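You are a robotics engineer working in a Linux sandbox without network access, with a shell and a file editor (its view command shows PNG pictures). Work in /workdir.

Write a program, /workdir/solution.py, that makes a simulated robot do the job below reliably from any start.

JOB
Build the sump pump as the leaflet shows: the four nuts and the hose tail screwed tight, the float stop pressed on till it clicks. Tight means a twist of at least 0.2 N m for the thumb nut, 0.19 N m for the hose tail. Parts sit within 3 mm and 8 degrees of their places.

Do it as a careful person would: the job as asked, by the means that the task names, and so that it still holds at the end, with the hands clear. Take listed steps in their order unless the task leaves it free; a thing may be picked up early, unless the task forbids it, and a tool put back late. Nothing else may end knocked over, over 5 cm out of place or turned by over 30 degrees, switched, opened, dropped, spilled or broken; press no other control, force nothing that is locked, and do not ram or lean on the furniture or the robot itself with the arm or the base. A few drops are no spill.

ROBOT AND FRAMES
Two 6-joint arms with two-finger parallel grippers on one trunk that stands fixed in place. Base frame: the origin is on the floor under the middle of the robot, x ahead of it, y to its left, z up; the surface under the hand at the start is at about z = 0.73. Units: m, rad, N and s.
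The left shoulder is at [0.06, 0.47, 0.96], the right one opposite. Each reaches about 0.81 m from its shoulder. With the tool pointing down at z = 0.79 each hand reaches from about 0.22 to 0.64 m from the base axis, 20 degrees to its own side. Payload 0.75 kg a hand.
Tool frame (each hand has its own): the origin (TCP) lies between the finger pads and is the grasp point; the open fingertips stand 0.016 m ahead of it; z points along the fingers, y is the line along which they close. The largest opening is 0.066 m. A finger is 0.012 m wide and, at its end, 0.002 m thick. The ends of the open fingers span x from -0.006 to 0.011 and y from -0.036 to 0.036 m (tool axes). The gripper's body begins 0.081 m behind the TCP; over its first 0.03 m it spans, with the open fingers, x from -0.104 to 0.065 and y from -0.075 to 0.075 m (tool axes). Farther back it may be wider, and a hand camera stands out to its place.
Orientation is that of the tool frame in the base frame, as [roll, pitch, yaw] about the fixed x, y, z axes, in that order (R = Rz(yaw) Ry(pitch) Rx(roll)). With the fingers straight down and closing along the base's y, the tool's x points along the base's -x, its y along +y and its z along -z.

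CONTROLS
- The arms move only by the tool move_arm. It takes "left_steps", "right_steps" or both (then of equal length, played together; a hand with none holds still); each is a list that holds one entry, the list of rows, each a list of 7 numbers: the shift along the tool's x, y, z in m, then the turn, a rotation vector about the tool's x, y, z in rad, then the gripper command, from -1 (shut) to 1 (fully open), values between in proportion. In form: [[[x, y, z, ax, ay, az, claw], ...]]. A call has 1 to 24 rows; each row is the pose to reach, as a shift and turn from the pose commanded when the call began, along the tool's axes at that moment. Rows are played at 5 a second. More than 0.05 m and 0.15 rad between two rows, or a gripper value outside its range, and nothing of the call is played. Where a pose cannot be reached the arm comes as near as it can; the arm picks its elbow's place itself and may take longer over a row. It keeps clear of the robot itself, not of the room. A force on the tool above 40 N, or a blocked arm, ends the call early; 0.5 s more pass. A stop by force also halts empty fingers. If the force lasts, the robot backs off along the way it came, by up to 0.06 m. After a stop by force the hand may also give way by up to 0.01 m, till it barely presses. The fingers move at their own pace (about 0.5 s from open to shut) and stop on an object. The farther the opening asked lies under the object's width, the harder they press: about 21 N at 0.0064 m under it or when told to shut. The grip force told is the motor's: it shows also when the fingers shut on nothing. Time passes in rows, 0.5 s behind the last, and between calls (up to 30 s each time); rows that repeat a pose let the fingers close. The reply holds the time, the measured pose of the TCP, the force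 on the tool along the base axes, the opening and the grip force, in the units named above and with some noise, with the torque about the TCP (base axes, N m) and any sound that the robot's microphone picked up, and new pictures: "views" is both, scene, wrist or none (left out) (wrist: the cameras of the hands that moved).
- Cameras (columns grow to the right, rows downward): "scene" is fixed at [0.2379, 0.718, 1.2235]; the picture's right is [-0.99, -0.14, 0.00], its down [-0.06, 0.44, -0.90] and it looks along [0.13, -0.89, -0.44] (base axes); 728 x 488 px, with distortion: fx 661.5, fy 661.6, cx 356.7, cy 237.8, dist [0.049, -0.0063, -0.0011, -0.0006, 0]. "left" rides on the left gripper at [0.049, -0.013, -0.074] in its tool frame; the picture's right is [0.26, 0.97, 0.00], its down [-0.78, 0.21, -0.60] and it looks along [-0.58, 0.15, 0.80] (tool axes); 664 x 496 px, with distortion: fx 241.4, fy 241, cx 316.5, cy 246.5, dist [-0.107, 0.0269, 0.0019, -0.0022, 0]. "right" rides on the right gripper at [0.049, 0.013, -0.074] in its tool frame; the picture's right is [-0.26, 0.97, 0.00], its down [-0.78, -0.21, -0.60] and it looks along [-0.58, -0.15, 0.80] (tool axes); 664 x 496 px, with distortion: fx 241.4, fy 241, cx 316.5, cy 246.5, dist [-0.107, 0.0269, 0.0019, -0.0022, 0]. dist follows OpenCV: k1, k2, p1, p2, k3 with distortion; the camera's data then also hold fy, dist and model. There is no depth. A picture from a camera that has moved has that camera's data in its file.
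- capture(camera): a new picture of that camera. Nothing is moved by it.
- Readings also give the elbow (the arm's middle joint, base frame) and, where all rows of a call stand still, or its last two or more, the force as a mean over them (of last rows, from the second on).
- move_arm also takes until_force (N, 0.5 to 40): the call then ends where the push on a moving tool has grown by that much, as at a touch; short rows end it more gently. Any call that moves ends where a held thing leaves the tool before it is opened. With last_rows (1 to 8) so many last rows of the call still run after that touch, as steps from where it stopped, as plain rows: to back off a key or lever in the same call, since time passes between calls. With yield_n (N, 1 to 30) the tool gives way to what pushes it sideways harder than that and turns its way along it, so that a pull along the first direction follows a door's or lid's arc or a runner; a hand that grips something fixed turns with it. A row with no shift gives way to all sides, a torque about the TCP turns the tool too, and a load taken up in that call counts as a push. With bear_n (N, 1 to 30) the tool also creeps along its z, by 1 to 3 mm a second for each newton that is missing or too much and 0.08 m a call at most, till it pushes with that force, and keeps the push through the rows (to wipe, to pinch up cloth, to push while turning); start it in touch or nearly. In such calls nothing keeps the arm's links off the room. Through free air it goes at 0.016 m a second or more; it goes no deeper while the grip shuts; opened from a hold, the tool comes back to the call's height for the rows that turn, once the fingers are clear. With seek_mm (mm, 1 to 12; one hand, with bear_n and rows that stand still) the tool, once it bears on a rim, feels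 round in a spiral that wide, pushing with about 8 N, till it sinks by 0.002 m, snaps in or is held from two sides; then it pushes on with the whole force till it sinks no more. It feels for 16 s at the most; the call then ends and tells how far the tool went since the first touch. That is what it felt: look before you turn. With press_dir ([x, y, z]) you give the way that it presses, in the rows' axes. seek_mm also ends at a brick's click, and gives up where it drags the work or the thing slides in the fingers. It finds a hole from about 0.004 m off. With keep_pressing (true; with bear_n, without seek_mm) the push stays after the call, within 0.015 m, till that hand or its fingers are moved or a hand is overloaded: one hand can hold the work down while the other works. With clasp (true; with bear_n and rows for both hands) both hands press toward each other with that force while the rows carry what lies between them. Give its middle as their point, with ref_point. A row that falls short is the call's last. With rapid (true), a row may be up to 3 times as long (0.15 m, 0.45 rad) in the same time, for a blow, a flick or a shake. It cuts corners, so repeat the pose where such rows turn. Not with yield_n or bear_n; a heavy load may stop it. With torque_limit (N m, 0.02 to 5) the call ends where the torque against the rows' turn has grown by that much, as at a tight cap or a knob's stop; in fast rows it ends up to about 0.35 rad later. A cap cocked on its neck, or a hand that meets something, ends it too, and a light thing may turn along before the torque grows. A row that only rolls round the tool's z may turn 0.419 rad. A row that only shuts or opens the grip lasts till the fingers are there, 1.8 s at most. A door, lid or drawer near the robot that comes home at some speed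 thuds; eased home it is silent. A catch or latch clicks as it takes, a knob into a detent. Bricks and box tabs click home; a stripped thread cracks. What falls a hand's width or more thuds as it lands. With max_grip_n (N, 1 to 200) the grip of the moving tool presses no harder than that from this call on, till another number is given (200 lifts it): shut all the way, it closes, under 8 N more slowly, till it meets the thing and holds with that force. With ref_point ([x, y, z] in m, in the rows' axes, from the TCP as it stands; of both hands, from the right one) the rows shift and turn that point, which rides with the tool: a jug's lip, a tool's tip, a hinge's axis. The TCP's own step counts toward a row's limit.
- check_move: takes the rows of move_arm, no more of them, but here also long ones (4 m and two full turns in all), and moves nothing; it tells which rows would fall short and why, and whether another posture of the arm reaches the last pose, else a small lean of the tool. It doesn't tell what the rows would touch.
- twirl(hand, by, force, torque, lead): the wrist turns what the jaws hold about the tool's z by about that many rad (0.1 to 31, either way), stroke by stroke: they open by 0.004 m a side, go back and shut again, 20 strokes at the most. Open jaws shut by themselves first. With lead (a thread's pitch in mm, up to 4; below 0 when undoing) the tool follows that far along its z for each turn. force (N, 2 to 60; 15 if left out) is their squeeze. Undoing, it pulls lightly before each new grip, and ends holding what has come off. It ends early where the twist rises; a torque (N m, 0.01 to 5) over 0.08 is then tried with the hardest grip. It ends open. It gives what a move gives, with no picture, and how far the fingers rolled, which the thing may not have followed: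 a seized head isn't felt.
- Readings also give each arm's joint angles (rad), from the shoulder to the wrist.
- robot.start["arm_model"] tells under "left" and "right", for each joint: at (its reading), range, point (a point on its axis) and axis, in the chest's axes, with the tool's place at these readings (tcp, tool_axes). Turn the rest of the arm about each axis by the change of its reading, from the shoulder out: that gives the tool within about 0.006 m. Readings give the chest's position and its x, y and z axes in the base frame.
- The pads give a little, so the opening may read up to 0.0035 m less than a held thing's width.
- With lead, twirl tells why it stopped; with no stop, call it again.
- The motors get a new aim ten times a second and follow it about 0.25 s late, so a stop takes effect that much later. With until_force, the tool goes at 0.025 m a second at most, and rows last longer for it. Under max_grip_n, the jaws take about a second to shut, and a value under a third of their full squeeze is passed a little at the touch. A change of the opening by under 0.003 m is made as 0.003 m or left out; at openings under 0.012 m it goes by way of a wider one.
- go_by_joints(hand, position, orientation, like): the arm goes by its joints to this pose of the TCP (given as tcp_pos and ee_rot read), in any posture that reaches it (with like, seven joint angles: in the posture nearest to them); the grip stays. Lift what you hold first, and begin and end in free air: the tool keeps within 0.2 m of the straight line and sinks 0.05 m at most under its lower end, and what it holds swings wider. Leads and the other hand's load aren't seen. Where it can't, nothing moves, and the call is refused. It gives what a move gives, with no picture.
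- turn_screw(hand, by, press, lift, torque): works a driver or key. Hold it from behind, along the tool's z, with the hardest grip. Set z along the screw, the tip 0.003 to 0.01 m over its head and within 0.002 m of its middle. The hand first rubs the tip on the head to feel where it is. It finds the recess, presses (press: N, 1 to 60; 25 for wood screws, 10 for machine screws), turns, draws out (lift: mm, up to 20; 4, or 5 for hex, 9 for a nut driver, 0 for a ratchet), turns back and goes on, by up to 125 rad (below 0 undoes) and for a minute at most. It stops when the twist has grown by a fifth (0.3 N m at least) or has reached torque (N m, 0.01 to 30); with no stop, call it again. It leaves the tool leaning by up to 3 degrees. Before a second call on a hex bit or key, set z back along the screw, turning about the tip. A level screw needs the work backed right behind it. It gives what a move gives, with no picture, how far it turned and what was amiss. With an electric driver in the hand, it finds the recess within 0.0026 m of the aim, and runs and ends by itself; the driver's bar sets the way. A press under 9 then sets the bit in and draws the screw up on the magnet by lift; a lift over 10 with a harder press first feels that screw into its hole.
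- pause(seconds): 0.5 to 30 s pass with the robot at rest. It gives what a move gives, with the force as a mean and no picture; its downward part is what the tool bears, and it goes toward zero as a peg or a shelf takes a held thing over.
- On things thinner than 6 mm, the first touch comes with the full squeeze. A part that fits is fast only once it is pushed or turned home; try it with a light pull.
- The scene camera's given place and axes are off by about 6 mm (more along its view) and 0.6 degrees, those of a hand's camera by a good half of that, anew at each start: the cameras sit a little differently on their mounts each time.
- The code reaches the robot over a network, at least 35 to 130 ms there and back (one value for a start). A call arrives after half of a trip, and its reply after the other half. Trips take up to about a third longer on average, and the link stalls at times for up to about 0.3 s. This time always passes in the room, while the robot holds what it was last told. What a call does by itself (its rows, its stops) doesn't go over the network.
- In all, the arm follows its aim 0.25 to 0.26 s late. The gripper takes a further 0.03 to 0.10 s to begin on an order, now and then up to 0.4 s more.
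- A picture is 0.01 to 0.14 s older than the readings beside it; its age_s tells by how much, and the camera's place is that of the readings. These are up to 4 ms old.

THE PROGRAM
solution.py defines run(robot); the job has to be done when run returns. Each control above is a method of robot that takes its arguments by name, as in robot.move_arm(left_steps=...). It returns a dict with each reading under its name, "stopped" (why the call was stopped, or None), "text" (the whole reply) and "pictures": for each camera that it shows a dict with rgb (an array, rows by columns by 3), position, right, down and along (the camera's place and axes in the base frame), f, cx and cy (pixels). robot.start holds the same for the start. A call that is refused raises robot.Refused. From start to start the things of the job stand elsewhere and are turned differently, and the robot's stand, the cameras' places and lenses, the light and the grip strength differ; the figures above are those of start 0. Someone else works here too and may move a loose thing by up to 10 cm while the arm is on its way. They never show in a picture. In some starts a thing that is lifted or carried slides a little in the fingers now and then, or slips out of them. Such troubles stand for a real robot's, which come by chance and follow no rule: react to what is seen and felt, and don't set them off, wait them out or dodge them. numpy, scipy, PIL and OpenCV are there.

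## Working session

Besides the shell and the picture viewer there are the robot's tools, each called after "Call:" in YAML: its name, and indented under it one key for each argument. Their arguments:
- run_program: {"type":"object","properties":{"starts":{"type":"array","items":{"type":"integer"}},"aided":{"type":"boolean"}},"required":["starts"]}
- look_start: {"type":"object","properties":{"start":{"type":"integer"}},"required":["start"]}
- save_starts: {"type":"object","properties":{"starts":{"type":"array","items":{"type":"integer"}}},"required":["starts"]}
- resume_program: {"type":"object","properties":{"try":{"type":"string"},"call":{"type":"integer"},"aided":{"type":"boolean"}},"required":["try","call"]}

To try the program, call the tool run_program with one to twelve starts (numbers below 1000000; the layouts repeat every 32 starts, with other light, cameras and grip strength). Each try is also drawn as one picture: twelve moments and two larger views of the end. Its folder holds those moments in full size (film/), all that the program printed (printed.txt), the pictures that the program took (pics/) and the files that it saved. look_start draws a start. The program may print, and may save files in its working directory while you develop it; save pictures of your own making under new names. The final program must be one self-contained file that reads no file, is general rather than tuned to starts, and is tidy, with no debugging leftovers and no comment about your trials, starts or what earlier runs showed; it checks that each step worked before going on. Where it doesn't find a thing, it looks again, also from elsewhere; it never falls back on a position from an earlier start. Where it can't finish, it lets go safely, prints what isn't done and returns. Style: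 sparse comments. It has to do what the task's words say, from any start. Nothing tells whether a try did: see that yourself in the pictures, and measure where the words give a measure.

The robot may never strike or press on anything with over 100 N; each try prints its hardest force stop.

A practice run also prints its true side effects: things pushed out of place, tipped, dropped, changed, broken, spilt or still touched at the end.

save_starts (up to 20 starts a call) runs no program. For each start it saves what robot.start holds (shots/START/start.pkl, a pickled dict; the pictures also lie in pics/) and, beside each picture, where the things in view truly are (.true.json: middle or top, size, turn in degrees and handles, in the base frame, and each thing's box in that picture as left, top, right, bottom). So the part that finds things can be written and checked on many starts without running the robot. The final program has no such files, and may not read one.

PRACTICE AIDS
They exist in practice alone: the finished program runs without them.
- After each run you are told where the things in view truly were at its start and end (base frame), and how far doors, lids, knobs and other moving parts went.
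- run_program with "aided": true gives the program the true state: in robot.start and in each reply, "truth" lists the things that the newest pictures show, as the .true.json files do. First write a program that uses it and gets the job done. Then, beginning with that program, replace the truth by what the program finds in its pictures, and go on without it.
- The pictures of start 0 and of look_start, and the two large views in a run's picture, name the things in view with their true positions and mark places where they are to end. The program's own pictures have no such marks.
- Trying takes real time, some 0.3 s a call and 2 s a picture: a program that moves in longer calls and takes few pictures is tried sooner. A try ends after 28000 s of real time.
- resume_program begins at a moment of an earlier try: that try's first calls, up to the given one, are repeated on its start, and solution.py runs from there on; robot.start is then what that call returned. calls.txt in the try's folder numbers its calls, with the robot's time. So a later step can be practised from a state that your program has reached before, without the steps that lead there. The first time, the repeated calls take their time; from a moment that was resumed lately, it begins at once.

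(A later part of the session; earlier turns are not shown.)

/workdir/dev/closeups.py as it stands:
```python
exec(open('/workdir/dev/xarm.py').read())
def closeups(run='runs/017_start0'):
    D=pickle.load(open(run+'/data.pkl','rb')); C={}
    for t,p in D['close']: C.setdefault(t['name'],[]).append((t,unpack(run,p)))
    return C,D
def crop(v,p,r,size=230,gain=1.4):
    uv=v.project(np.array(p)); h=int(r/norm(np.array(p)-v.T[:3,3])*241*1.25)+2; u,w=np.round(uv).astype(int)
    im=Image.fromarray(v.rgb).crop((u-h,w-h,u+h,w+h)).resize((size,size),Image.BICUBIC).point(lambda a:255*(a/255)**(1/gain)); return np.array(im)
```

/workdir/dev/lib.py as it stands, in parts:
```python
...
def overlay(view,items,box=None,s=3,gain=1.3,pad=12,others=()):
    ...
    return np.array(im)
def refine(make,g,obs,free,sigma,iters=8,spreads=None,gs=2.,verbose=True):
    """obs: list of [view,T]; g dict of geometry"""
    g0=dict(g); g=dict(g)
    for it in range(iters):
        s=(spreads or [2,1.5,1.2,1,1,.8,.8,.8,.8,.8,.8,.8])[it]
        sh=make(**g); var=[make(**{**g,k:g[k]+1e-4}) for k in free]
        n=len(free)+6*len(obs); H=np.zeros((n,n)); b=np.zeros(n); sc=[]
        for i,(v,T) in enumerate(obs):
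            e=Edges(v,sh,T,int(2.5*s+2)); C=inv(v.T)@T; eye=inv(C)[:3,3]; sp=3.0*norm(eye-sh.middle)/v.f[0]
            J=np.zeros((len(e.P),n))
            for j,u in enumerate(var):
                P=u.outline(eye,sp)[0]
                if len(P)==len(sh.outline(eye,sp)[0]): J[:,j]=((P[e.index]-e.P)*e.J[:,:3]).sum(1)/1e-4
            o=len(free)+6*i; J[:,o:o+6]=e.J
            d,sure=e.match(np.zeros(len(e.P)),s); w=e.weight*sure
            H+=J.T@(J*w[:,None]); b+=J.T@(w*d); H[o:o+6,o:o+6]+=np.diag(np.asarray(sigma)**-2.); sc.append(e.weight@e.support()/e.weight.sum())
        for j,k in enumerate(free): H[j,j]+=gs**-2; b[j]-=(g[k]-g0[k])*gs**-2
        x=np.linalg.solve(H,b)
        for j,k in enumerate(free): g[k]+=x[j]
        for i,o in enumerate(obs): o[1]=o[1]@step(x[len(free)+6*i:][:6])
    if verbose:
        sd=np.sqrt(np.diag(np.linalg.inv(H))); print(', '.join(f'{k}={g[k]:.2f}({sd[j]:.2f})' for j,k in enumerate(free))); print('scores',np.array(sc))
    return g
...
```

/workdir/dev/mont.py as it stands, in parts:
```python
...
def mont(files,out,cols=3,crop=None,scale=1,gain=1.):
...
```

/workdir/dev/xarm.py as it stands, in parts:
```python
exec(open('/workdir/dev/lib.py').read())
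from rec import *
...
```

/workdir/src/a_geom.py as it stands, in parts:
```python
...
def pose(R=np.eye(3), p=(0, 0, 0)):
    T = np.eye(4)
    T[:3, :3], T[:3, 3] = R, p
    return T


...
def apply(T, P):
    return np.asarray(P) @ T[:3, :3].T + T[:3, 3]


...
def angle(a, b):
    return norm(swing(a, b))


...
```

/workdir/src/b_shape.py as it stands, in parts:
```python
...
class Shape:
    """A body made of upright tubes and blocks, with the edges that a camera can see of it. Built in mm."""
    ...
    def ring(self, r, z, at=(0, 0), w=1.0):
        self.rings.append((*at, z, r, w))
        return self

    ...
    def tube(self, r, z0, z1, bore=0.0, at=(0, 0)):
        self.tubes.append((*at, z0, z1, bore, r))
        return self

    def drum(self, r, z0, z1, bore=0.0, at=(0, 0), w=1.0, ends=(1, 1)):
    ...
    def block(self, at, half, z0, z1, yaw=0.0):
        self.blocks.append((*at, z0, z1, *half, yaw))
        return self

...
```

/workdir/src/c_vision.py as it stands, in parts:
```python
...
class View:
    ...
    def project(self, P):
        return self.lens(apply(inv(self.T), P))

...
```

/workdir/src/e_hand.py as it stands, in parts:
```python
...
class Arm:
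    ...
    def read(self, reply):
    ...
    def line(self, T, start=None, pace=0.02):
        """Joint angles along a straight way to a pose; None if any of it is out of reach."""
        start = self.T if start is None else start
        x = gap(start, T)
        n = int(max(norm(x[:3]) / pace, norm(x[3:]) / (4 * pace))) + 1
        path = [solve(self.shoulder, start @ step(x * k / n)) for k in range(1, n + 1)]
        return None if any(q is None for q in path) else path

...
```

View /tmp/m.png

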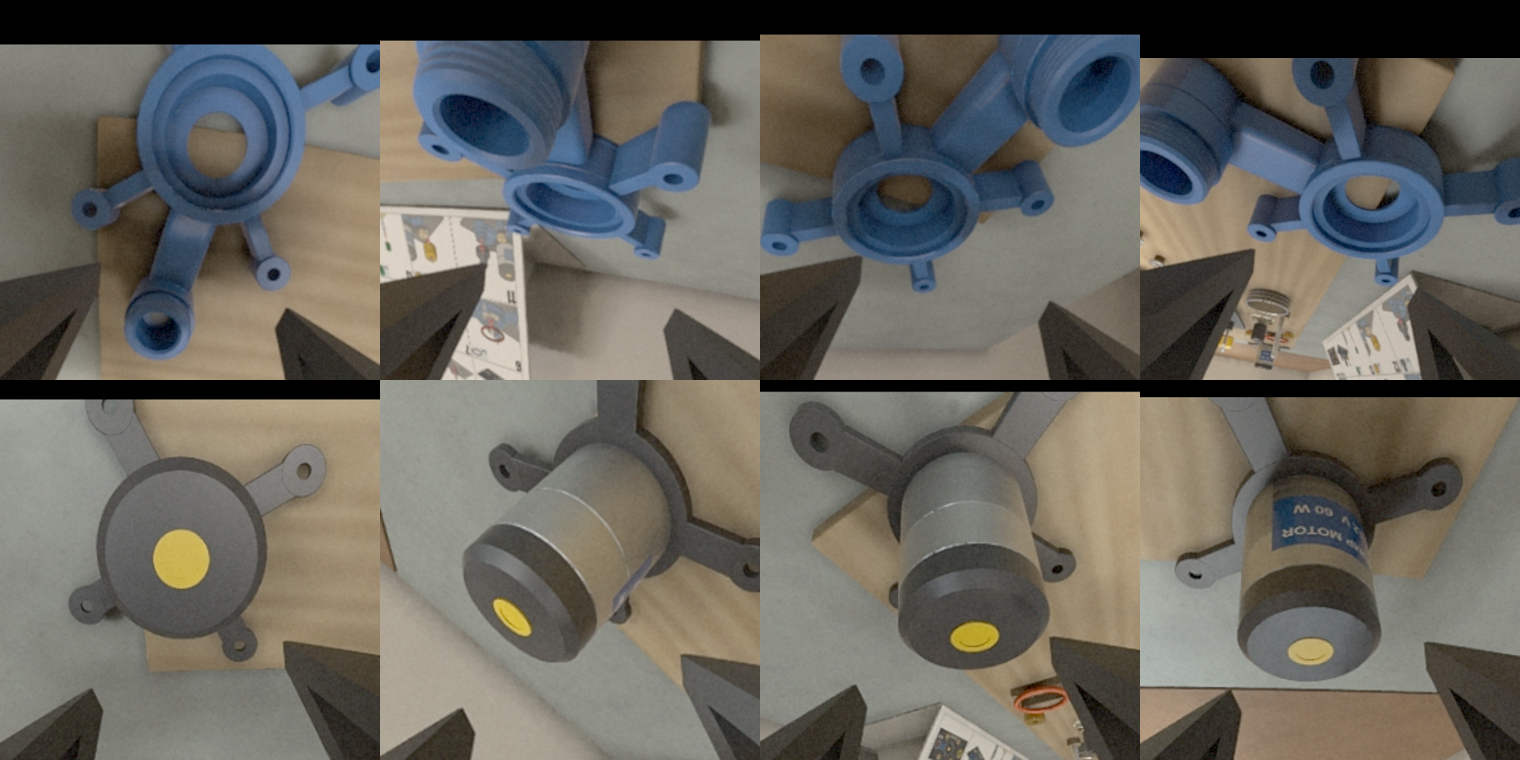

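```bash
cd /workdir; export OMP_NUM_THREADS=1; cat > dev/geo.py <<'E'
exec(open('/workdir/dev/closeups.py').read())
def nut(r=13,h=14,b=3.2): return Shape().drum(r,0,h,b)
def bush(r=8.5,h=9,b=4.6): return Shape().drum(r,0,h,b)
def washer(r=9,h=2,b=3.3): return Shape().tube(r,0,h,b).ring(r,h).ring(b,h).ring(r,0,w=.3)
def flt(r=21,h=36,c=4.5,rt=16,b=5.5,b2=4.6): return Shape().drum(r,c,h-c).tube(rt,0,h,b2).ring(rt,h).ring(b,h).ring(b2,h-1,w=.5)
def valve(r=9.5,hf=3,rs=4.5,h=34): return Shape().drum(r,0,hf).drum(rs,hf,h)
def stop(r=8,h=18,rt=6.5,c=2): return Shape().drum(r,0,h-c).tube(rt,0,h).ring(rt,h)
def tail(r=22,hb=18,rs=13,h=52,b=9,rt=20): return Shape().drum(r,0,hb-2,ends=(1,.5)).tube(rt,0,hb).ring(rt,hb).drum(rs,hb,h,b)
def impeller(r=22,hd=2,rm=13,h=44,b=4.4,zm=12,rt=12): return Shape().drum(r,0,hd,ends=(.5,.5)).drum(rm,zm,h-1,ends=(1,.7)).tube(rm,0,h-1).ring(b,h).ring(rt,h,w=.5)
def shaft(r=4,h=74,rs=10,hs=12): return Shape().drum(r,hs,h,ends=(.3,1)).drum(rs,0,hs)
def screen(r=29,b=27.5,h=17): return Shape().drum(r,0,h,b)
def seal(r=29.5,b=24.5,z=2.5): return Shape().ring(r,z).ring(b,z).tube(r-1,0,2*z,b+1)
def motor(rf=35,hf=6,rb=27,rc=28,zc=62,h=78,rt=24,c=4,rd=9,rl=11,hl=6,bl=3.5,wa=8,s=47):
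    S=Shape().drum(rf,0,hf).drum(rb,hf,zc,ends=(1,0)).drum(rc,zc,h-c).tube(rt,0,h).ring(rt,h).ring(rd,h+.1)
    for k in range(4):
        R=rot(Z*(k+.5)*np.pi/2); at=(R@[s*2**.5,0,0])[:2]; S.drum(rl,0,hl,bl,at=at,ends=(.6,1)).block((R@[45,0,0])[:2],(15,wa),0,hl,(k+.5)*np.pi/2)
        for y in (wa,-wa):
            for z in (0,hl): S.line(R@[36,y,z],R@[58,y,z],1 if z else .6)
    return S
def casing(r=35,h=26,r1=30.5,z1=22,r2=25,zf=5,r3=15,rl=9,hl=26,bl=3.5,wr=4,hr=22,xo=86,ro=20,zo=30,rt=18,ho=44,bo=12,wc=11,hc=16,s=47):
    S=Shape().drum(r,0,h,ends=(.6,1)); S.tubes=[]; S.tube(r,0,h,r1).tube(r,0,z1,r2).tube(r,0,zf,r3).ring(r1,h).ring(r2,z1).ring(r3,zf).ring(r3,0,w=.5).ring(r1,z1,w=.5).ring(r2,zf,w=.5)
    for k in range(4):
        R=rot(Z*(k+.5)*np.pi/2); at=(R@[s*2**.5,0,0])[:2]; S.drum(rl,0,hl,bl,at=at,ends=(.6,1)).block((R@[46,0,0])[:2],(13,wr),0,hr,(k+.5)*np.pi/2)
        for y in (wr,-wr):
            for z in (0,hr): S.line(R@[36,y,z],R@[57,y,z],1 if z else .6)
    S.drum(ro,0,zo,at=(xo,0),ends=(.6,.6)); S.tubes.pop(); S.tube(ro,0,zo,bo,at=(xo,0)).drum(rt,zo,ho,bo,at=(xo,0),ends=(0,1)).block((51,0),(19,wc),0,hc)
    for y in (wc,-wc):
        for z in (0,hc): S.line((35,y,z),(68,y,z),1 if z else .6)
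    return S
import inspect
def defaults(f): return {k:float(p.default) for k,p in inspect.signature(f).parameters.items()}
M={'thumb nut':(nut,0),'thrust bush':(bush,0),'stud washer':(washer,8),'switch float':(flt,0),'check valve':(valve,0),'stop':(stop,0),'hose tail':(tail,0),'impeller':(impeller,0),'ceramic shaft':(shaft,0),'inlet screen':(screen,0),'casing seal':(seal,10),'pump motor':(motor,0),'pump casing':(casing,0)}
def initial(n,C,g):
    f,z=M[n]; sh=f(**g); obs=[]
    for t,v in C[n]:
        p=np.array([*t['centre'][:2],BOARD+z*MM]); R=rot(Z*t.get('yaw',0)*DEG)
        if n=='pump casing': p-=R@[.025,0,0]
        best=max((fit([v],sh,pose(R,p+[a,b,0]),[.006,.006,.002,.01,.01,.03],(6,4,2,1,1)) for a in(-.006,0,.006) for b in (-.006,0,.006)),key=lambda f:f.score)
        obs.append([v,best.T])
    return obs
E
cat > /tmp/a.py <<'E'
exec(open('/workdir/dev/geo.py').read())
C,D=closeups(); ims=[]
for n,fix in (('thumb nut','r'),('thrust bush','r'),('stud washer','r h'),('switch float','r'),('check valve','r'),('stop',''),('hose tail',''),('impeller','r'),('ceramic shaft','h'),('inlet screen','r'),('casing seal','r z')):
    f=M[n][0]; g=defaults(f); obs=initial(n,C,g); print(n)
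    g=refine(f,g,obs,[k for k in g if k not in fix.split()],[.002,.002,.0005,.005,.005,.01],10,[3,3,2,2,1.5,1.2,1,1,.8,.8],gs=3)
    print('   z',np.array([T[2,3]*1e3 for v,T in obs]),'tilt',np.array([angle(T[:3,2],Z)/DEG for v,T in obs]))
    for k in (1,3): ims.append(overlay(obs[k][0],[(f(**g),obs[k][1])],s=250,pad=5))
mont(ims,'/tmp/m.png',6)
E
python3 /tmp/a.py
```

```text
thumb nut
h=10.36(0.12), b=3.29(0.06)
scores [0.81 0.87 0.89 0.89]
   z [744.72 745.88 745.78 746.36] tilt [2.82 0.7  0.48 0.34]
thrust bush
h=9.07(0.13), b=5.35(0.06)
scores [0.83 0.87 0.81 0.73 0.76]
   z [737.56 739.36 737.17 737.17 738.56] tilt [0.61 0.62 0.73 0.92 0.97]
stud washer
b=3.59(0.04)
scores [0.83 0.8  0.82 0.81 0.87]
   z [749.42 749.5  748.69 749.8  748.91] tilt [0.57 1.01 1.4  0.94 0.46]
switch float
h=36.79(0.14), c=5.28(0.07), rt=16.09(0.04), b=6.36(0.05), b2=4.63(0.10)
scores [0.95 0.76 0.85 0.9  0.91]
   z [743.61 744.53 743.15 743.97 743.4 ] tilt [0.73 0.37 0.4  0.28 0.69]
check valve
hf=2.58(0.12), rs=4.76(0.03), h=31.64(0.15)
scores [0.84 0.74 0.79 0.7  0.8 ]
   z [746.36 744.99 743.83 744.83 744.98] tilt [0.13 0.41 0.73 0.2  0.47]
stop
r=8.53(0.04), h=14.96(0.15), rt=6.69(0.05), c=2.04(0.11)
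scores [0.81 0.83 0.84 0.84]
   z [749.41 747.4  748.   748.19] tilt [1.98 0.66 0.65 0.5 ]
hose tail
r=21.57(0.07), hb=18.84(0.15), rs=12.15(0.04), h=49.78(0.16), b=8.19(0.06), rt=21.07(0.06)
scores [0.5  0.58 0.67 0.56 0.69]
   z [733.94 734.55 736.84 736.52 736.03] tilt [2.39 1.89 2.07 1.25 0.57]
impeller
hd=0.26(0.19), rm=12.43(0.04), h=42.61(0.16), b=4.21(0.07), zm=13.26(0.19), rt=12.30(0.06)
scores [0.88 0.77 0.53 0.74 0.75]
   z [743.81 743.6  743.09 744.41 743.64] tilt [0.69 0.77 0.83 0.24 1.01]
ceramic shaft
r=4.06(0.02), rs=11.01(0.04), hs=10.58(0.11)
scores [0.81 0.8  0.76 0.67 0.73]
   z [741.27 741.47 741.42 742.43 741.74] tilt [0.3  0.43 0.4  0.13 0.77]
inlet screen
b=27.02(0.03), h=16.37(0.08)
scores [0.66 0.6  0.59 0.58 0.66]
   z [742.21 740.74 740.23 742.85 742.43] tilt [1.46 0.56 0.72 0.82 0.28]
casing seal
b=24.44(0.03)
scores [0.74 0.86 0.72 0.69 0.77]
   z [755.52 755.6  752.85 753.51 755.44] tilt [0.79 1.54 0.56 0.64 0.48]
```

View /tmp/m.png

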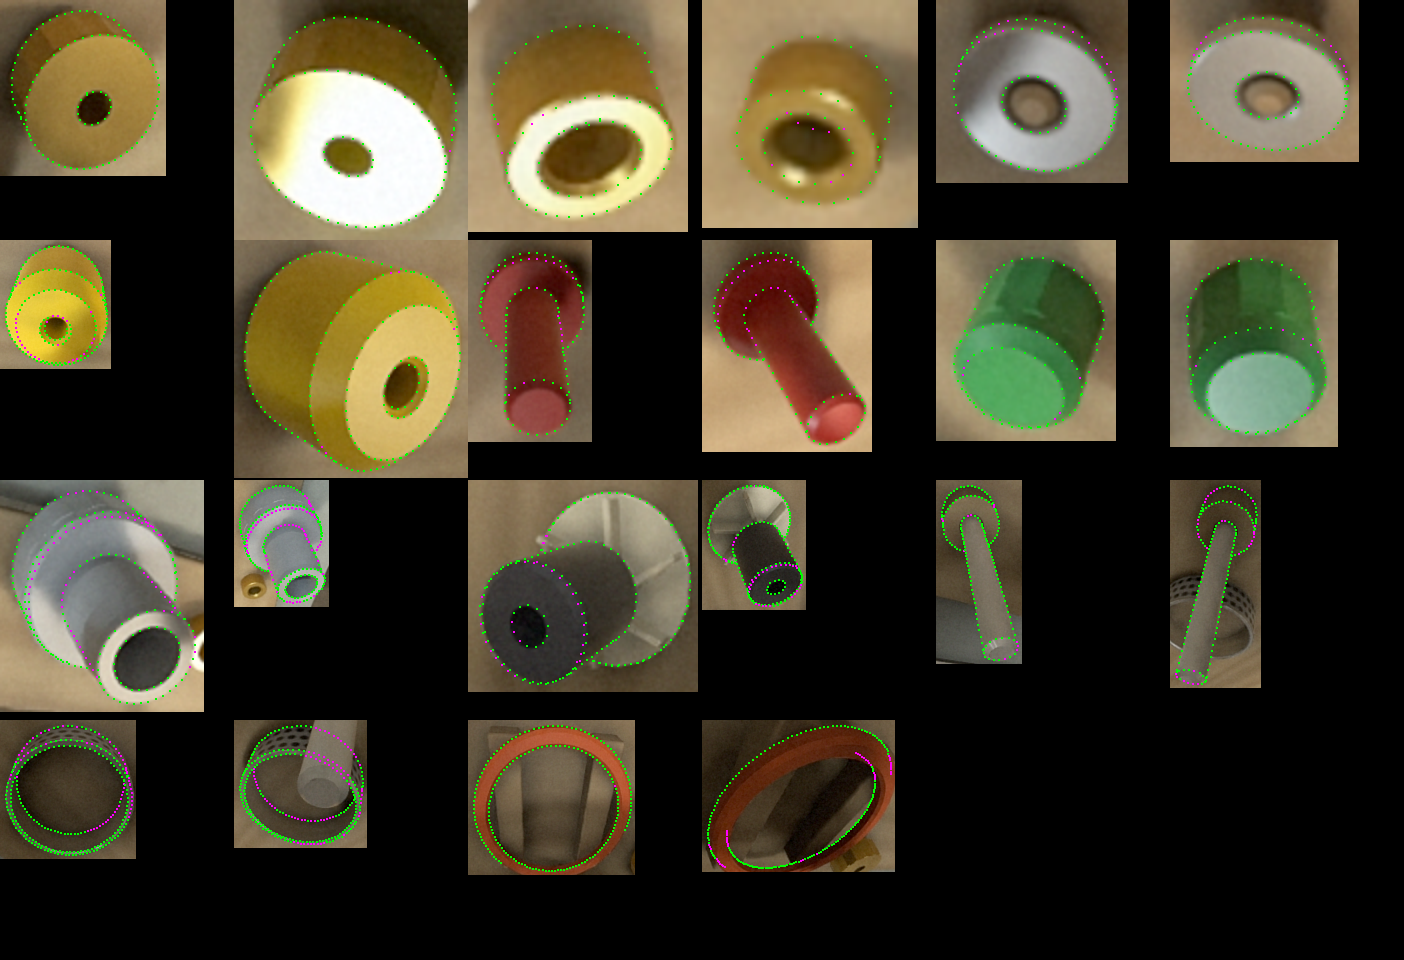

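```bash
cd /workdir; export OMP_NUM_THREADS=1; python3 - <<'E'
s=open('dev/lib.py').read()
s=s.replace("def refine(make,g,obs,free,sigma,iters=8,spreads=None,gs=2.,verbose=True):","def refine(make,g,obs,free,sigma,iters=8,spreads=None,gs=2.,verbose=True,tie=None):")
s=s.replace("        for j,k in enumerate(free): H[j,j]+=gs**-2;","""        if tie is not None:
            m=len(obs); G=np.concatenate([gap(obs[0][1],T) for v,T in obs]); W=np.kron(np.eye(m)-1/m,np.diag(np.asarray(tie)**-2.)); o=len(free); H[o:,o:]+=W; b[o:]-=W@G
        for j,k in enumerate(free): H[j,j]+=gs**-2;""")
open('dev/lib.py','w').write(s)
s=open('dev/geo.py').read()
s=s.replace("def seal(r=29.5,b=24.5,z=2.5): return Shape().ring(r,z).ring(b,z).tube(r-1,0,2*z,b+1)","def seal(r=29.5,b=24.5,h=5): return Shape().drum(r,0,h,b)")
s=s.replace("def nut(r=13,h=14,b=3.2): return Shape().drum(r,0,h,b)","def nut(r=13,h=14,b=3.2,z=4): return Shape().drum(r,z,h,b)")
open('dev/geo.py','w').write(s)
E
cat > /tmp/a.py <<'E'
exec(open('/workdir/dev/geo.py').read())
C,D=closeups(); ims=[]
for n,fix in (('thumb nut','h'),('thrust bush',''),('stud washer','h'),('switch float',''),('check valve',''),('stop',''),('hose tail',''),('impeller',''),('ceramic shaft','h'),('inlet screen',''),('casing seal',''),('pump motor',''),('pump casing','')):
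    f=M[n][0]; g=defaults(f); obs=initial(n,C,g); print(n)
    g=refine(f,g,obs,[k for k in g if k not in fix.split()],[.002,.002,.002,.01,.01,.01],12,[4,3,3,2,2,1.5,1.2,1,1,.8,.8,.8],gs=3,tie=[.0001]*3+[.002]*3)
    print('   z',np.array([T[2,3]*1e3 for v,T in obs]),'tilt',np.array([angle(T[:3,2],Z)/DEG for v,T in obs]))
    if 'pump' in n:
        for k in (0,2,3): ims.append(overlay(obs[k][0],[(f(**g),obs[k][1])],s=2,pad=5,gain=1.7))
mont(ims,'/tmp/m.png',3)
E
python3 /tmp/a.py
```

```text
thumb nut
r=12.66(0.03), b=3.18(0.06), z=4.06(0.13)
scores [0.77 0.83 0.88 0.87]
   z [744.54 744.44 744.67 744.46] tilt [0.43 0.34 0.51 0.46]
thrust bush
r=8.31(0.04), h=8.88(0.14), b=5.16(0.06)
scores [0.57 0.7  0.61 0.47 0.73]
   z [740.6  740.74 740.37 740.7  740.58] tilt [0.39 0.43 0.36 0.38 0.4 ]
stud washer
r=8.83(0.03), b=3.54(0.04)
scores [0.82 0.78 0.6  0.75 0.75]
   z [750.44 750.5  749.55 750.48 750.72] tilt [1.31 1.32 1.33 1.3  1.31]
switch float
r=21.02(0.03), h=37.10(0.16), c=5.21(0.07), rt=16.05(0.04), b=6.37(0.05), b2=4.65(0.10)
scores [0.89 0.74 0.78 0.73 0.9 ]
   z [743.33 743.48 742.67 743.79 743.2 ] tilt [0.94 0.55 0.97 0.62 0.74]
check valve
r=9.89(0.03), hf=-0.00(0.12), rs=4.86(0.03), h=31.10(0.12)
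scores [0.82 0.78 0.62 0.67 0.7 ]
   z [744.67 744.68 744.35 744.88 744.64] tilt [0.04 0.16 0.13 0.05 0.15]
stop
r=8.91(0.03), h=15.72(0.17), rt=6.99(0.05), c=2.17(0.11)
scores [0.73 0.64 0.79 0.79]
   z [743.97 743.36 744.16 744.18] tilt [1.03 1.24 1.07 1.  ]
hose tail
r=20.51(0.05), hb=17.33(0.17), rs=11.31(0.03), h=48.27(0.17), b=7.76(0.05), rt=20.53(0.04)
scores [0.67 0.5  0.56 0.53 0.65]
   z [741.14 741.1  741.15 741.61 741.21] tilt [0.9  0.49 0.59 0.97 0.85]
impeller
r=21.97(0.04), hd=0.03(0.20), rm=12.45(0.04), h=41.73(0.16), b=4.23(0.07), zm=12.68(0.22), rt=12.39(0.06)
scores [0.8  0.75 0.42 0.6  0.7 ]
   z [744.31 744.28 743.93 744.75 744.5 ] tilt [0.68 0.64 0.62 0.76 0.55]
ceramic shaft
r=3.99(0.02), rs=10.62(0.03), hs=11.26(0.10)
scores [0.65 0.77 0.52 0.51 0.66]
   z [742.32 742.2  741.54 742.32 742.15] tilt [0.47 0.48 0.17 0.55 0.41]
inlet screen
r=27.96(0.03), b=27.77(0.03), h=17.01(0.06)
scores [0.41 0.45 0.44 0.39 0.48]
   z [740.28 740.54 740.29 741.18 741.08] tilt [0.52 0.46 0.48 0.49 0.93]
casing seal
r=29.49(0.04), b=24.54(0.03), h=3.03(0.04)
scores [0.78 0.8  0.77 0.5  0.78]
   z [755.07 755.16 755.08 755.71 755.07] tilt [0.85 0.79 0.5  1.95 0.76]
pump motor
rf=35.96(0.04), hf=6.08(0.15), rb=29.04(0.05), rc=29.08(0.04), zc=62.46(0.16), h=78.31(0.14), rt=25.11(0.05), c=4.33(0.08), rd=9.10(0.06), rl=10.86(0.04), hl=5.58(0.13), bl=3.51(0.07), wa=8.28(0.04), s=47.25(0.04)
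scores [0.75 0.69 0.62 0.73 0.71]
   z [745.07 745.33 744.14 745.52 745.25] tilt [0.36 0.15 0.46 0.35 0.45]
pump casing
r=36.12(0.04), h=22.63(0.09), r1=29.97(0.04), z1=18.04(0.10), r2=24.88(0.04), zf=1.98(0.12), r3=14.87(0.05), rl=8.92(0.02), hl=22.98(0.09), bl=3.41(0.04), wr=3.99(0.03), hr=19.88(0.10), xo=86.68(0.07), ro=19.26(0.05), zo=24.32(0.24), rt=17.58(0.03), ho=41.07(0.11), bo=12.13(0.04), wc=11.79(0.05), hc=13.95(0.13), s=47.17(0.04)
scores [0.71 0.69 0.64 0.66 0.66]
   z [742.75 742.77 741.87 743.07 743.21] tilt [0.16 0.3  0.11 0.31 0.37]
```

View /tmp/m.png

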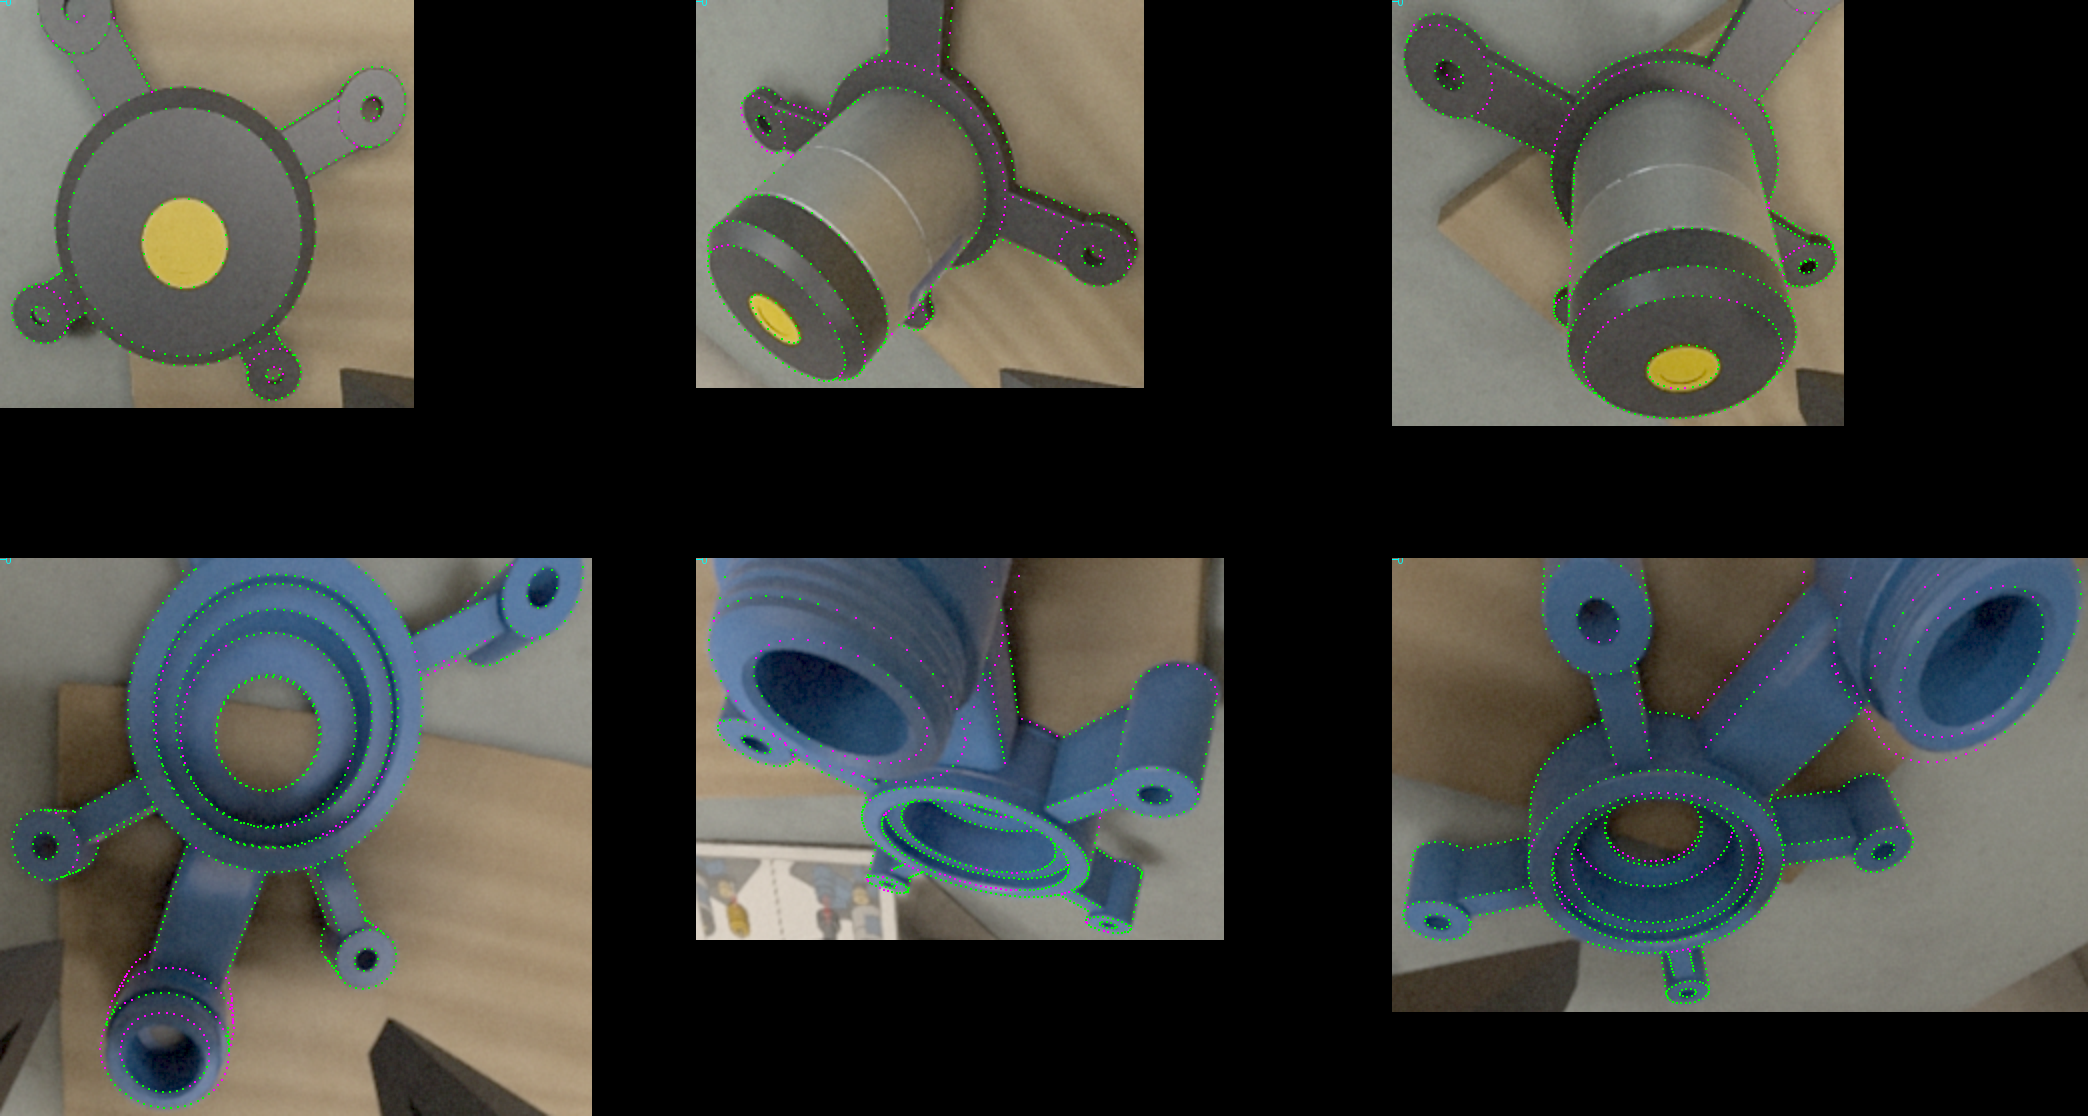

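```bash
cd /workdir; export OMP_NUM_THREADS=1; cat > /tmp/a.py <<'E'
exec(open('/workdir/dev/geo.py').read())
C,D=closeups(); ims=[]
n='pump casing'; f=casing
g=dict(r=36.1,h=22.7,r1=30,z1=18.2,r2=25,zf=2.5,r3=15,rl=9,hl=23,bl=3.4,wr=4,hr=20,xo=87,ro=19,zo=26,rt=16,ho=44,bo=11,wc=11,hc=14,s=47)
obs=initial(n,C,g)
g=refine(f,g,obs,[k for k in g if k not in ('s','ho')],[.002,.002,.002,.01,.01,.01],12,[5,4,3,2,2,1.5,1.2,1,1,.8,.8,.8],gs=3)
g=refine(f,g,obs,[k for k in g if k not in ('s',)],[.002,.002,.002,.01,.01,.01],6,gs=3)
for k in (2,3,4):
    v,T=obs[k]; u=v.project(apply(T,[.087,0,.03])).astype(int); ims.append(overlay(v,[(f(**g),T)],box=(u[0]-90,max(u[1]-90,0),u[0]+90,max(u[1]-90,0)+180),s=2,gain=1.9))
mont(ims,'/tmp/m.png',3)
E
python3 /tmp/a.py; ls /tmp/*.png pics | head -30
```

```text
r=35.97(0.03), h=23.30(0.06), r1=29.88(0.03), z1=18.76(0.08), r2=24.78(0.04), zf=2.56(0.12), r3=14.83(0.05), rl=8.91(0.02), hl=23.66(0.07), bl=3.39(0.04), wr=3.93(0.03), hr=20.62(0.08), xo=87.95(0.05), ro=18.05(0.04), zo=25.69(0.21), rt=15.77(0.03), bo=10.32(0.04), wc=11.75(0.05), hc=15.27(0.11)
scores [0.73 0.73 0.66 0.68 0.69]
r=35.98(0.03), h=22.58(0.09), r1=29.88(0.03), z1=18.07(0.10), r2=24.78(0.04), zf=1.96(0.12), r3=14.82(0.05), rl=8.90(0.02), hl=22.92(0.09), bl=3.39(0.04), wr=3.98(0.03), hr=19.88(0.10), xo=87.87(0.05), ro=17.99(0.04), zo=24.76(0.23), rt=15.79(0.03), ho=42.65(0.11), bo=10.34(0.04), wc=11.75(0.05), hc=14.28(0.13)
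scores [0.74 0.74 0.63 0.71 0.72]
/tmp/m.png
/tmp/m2.png

pics:
a.png
b.png
c.png
l.png
l_left.png
l_right.png
m0.png
m1.png
m2.png
m3.png
m4.png
m5.png
m6.png
m7.png
m8.png
```

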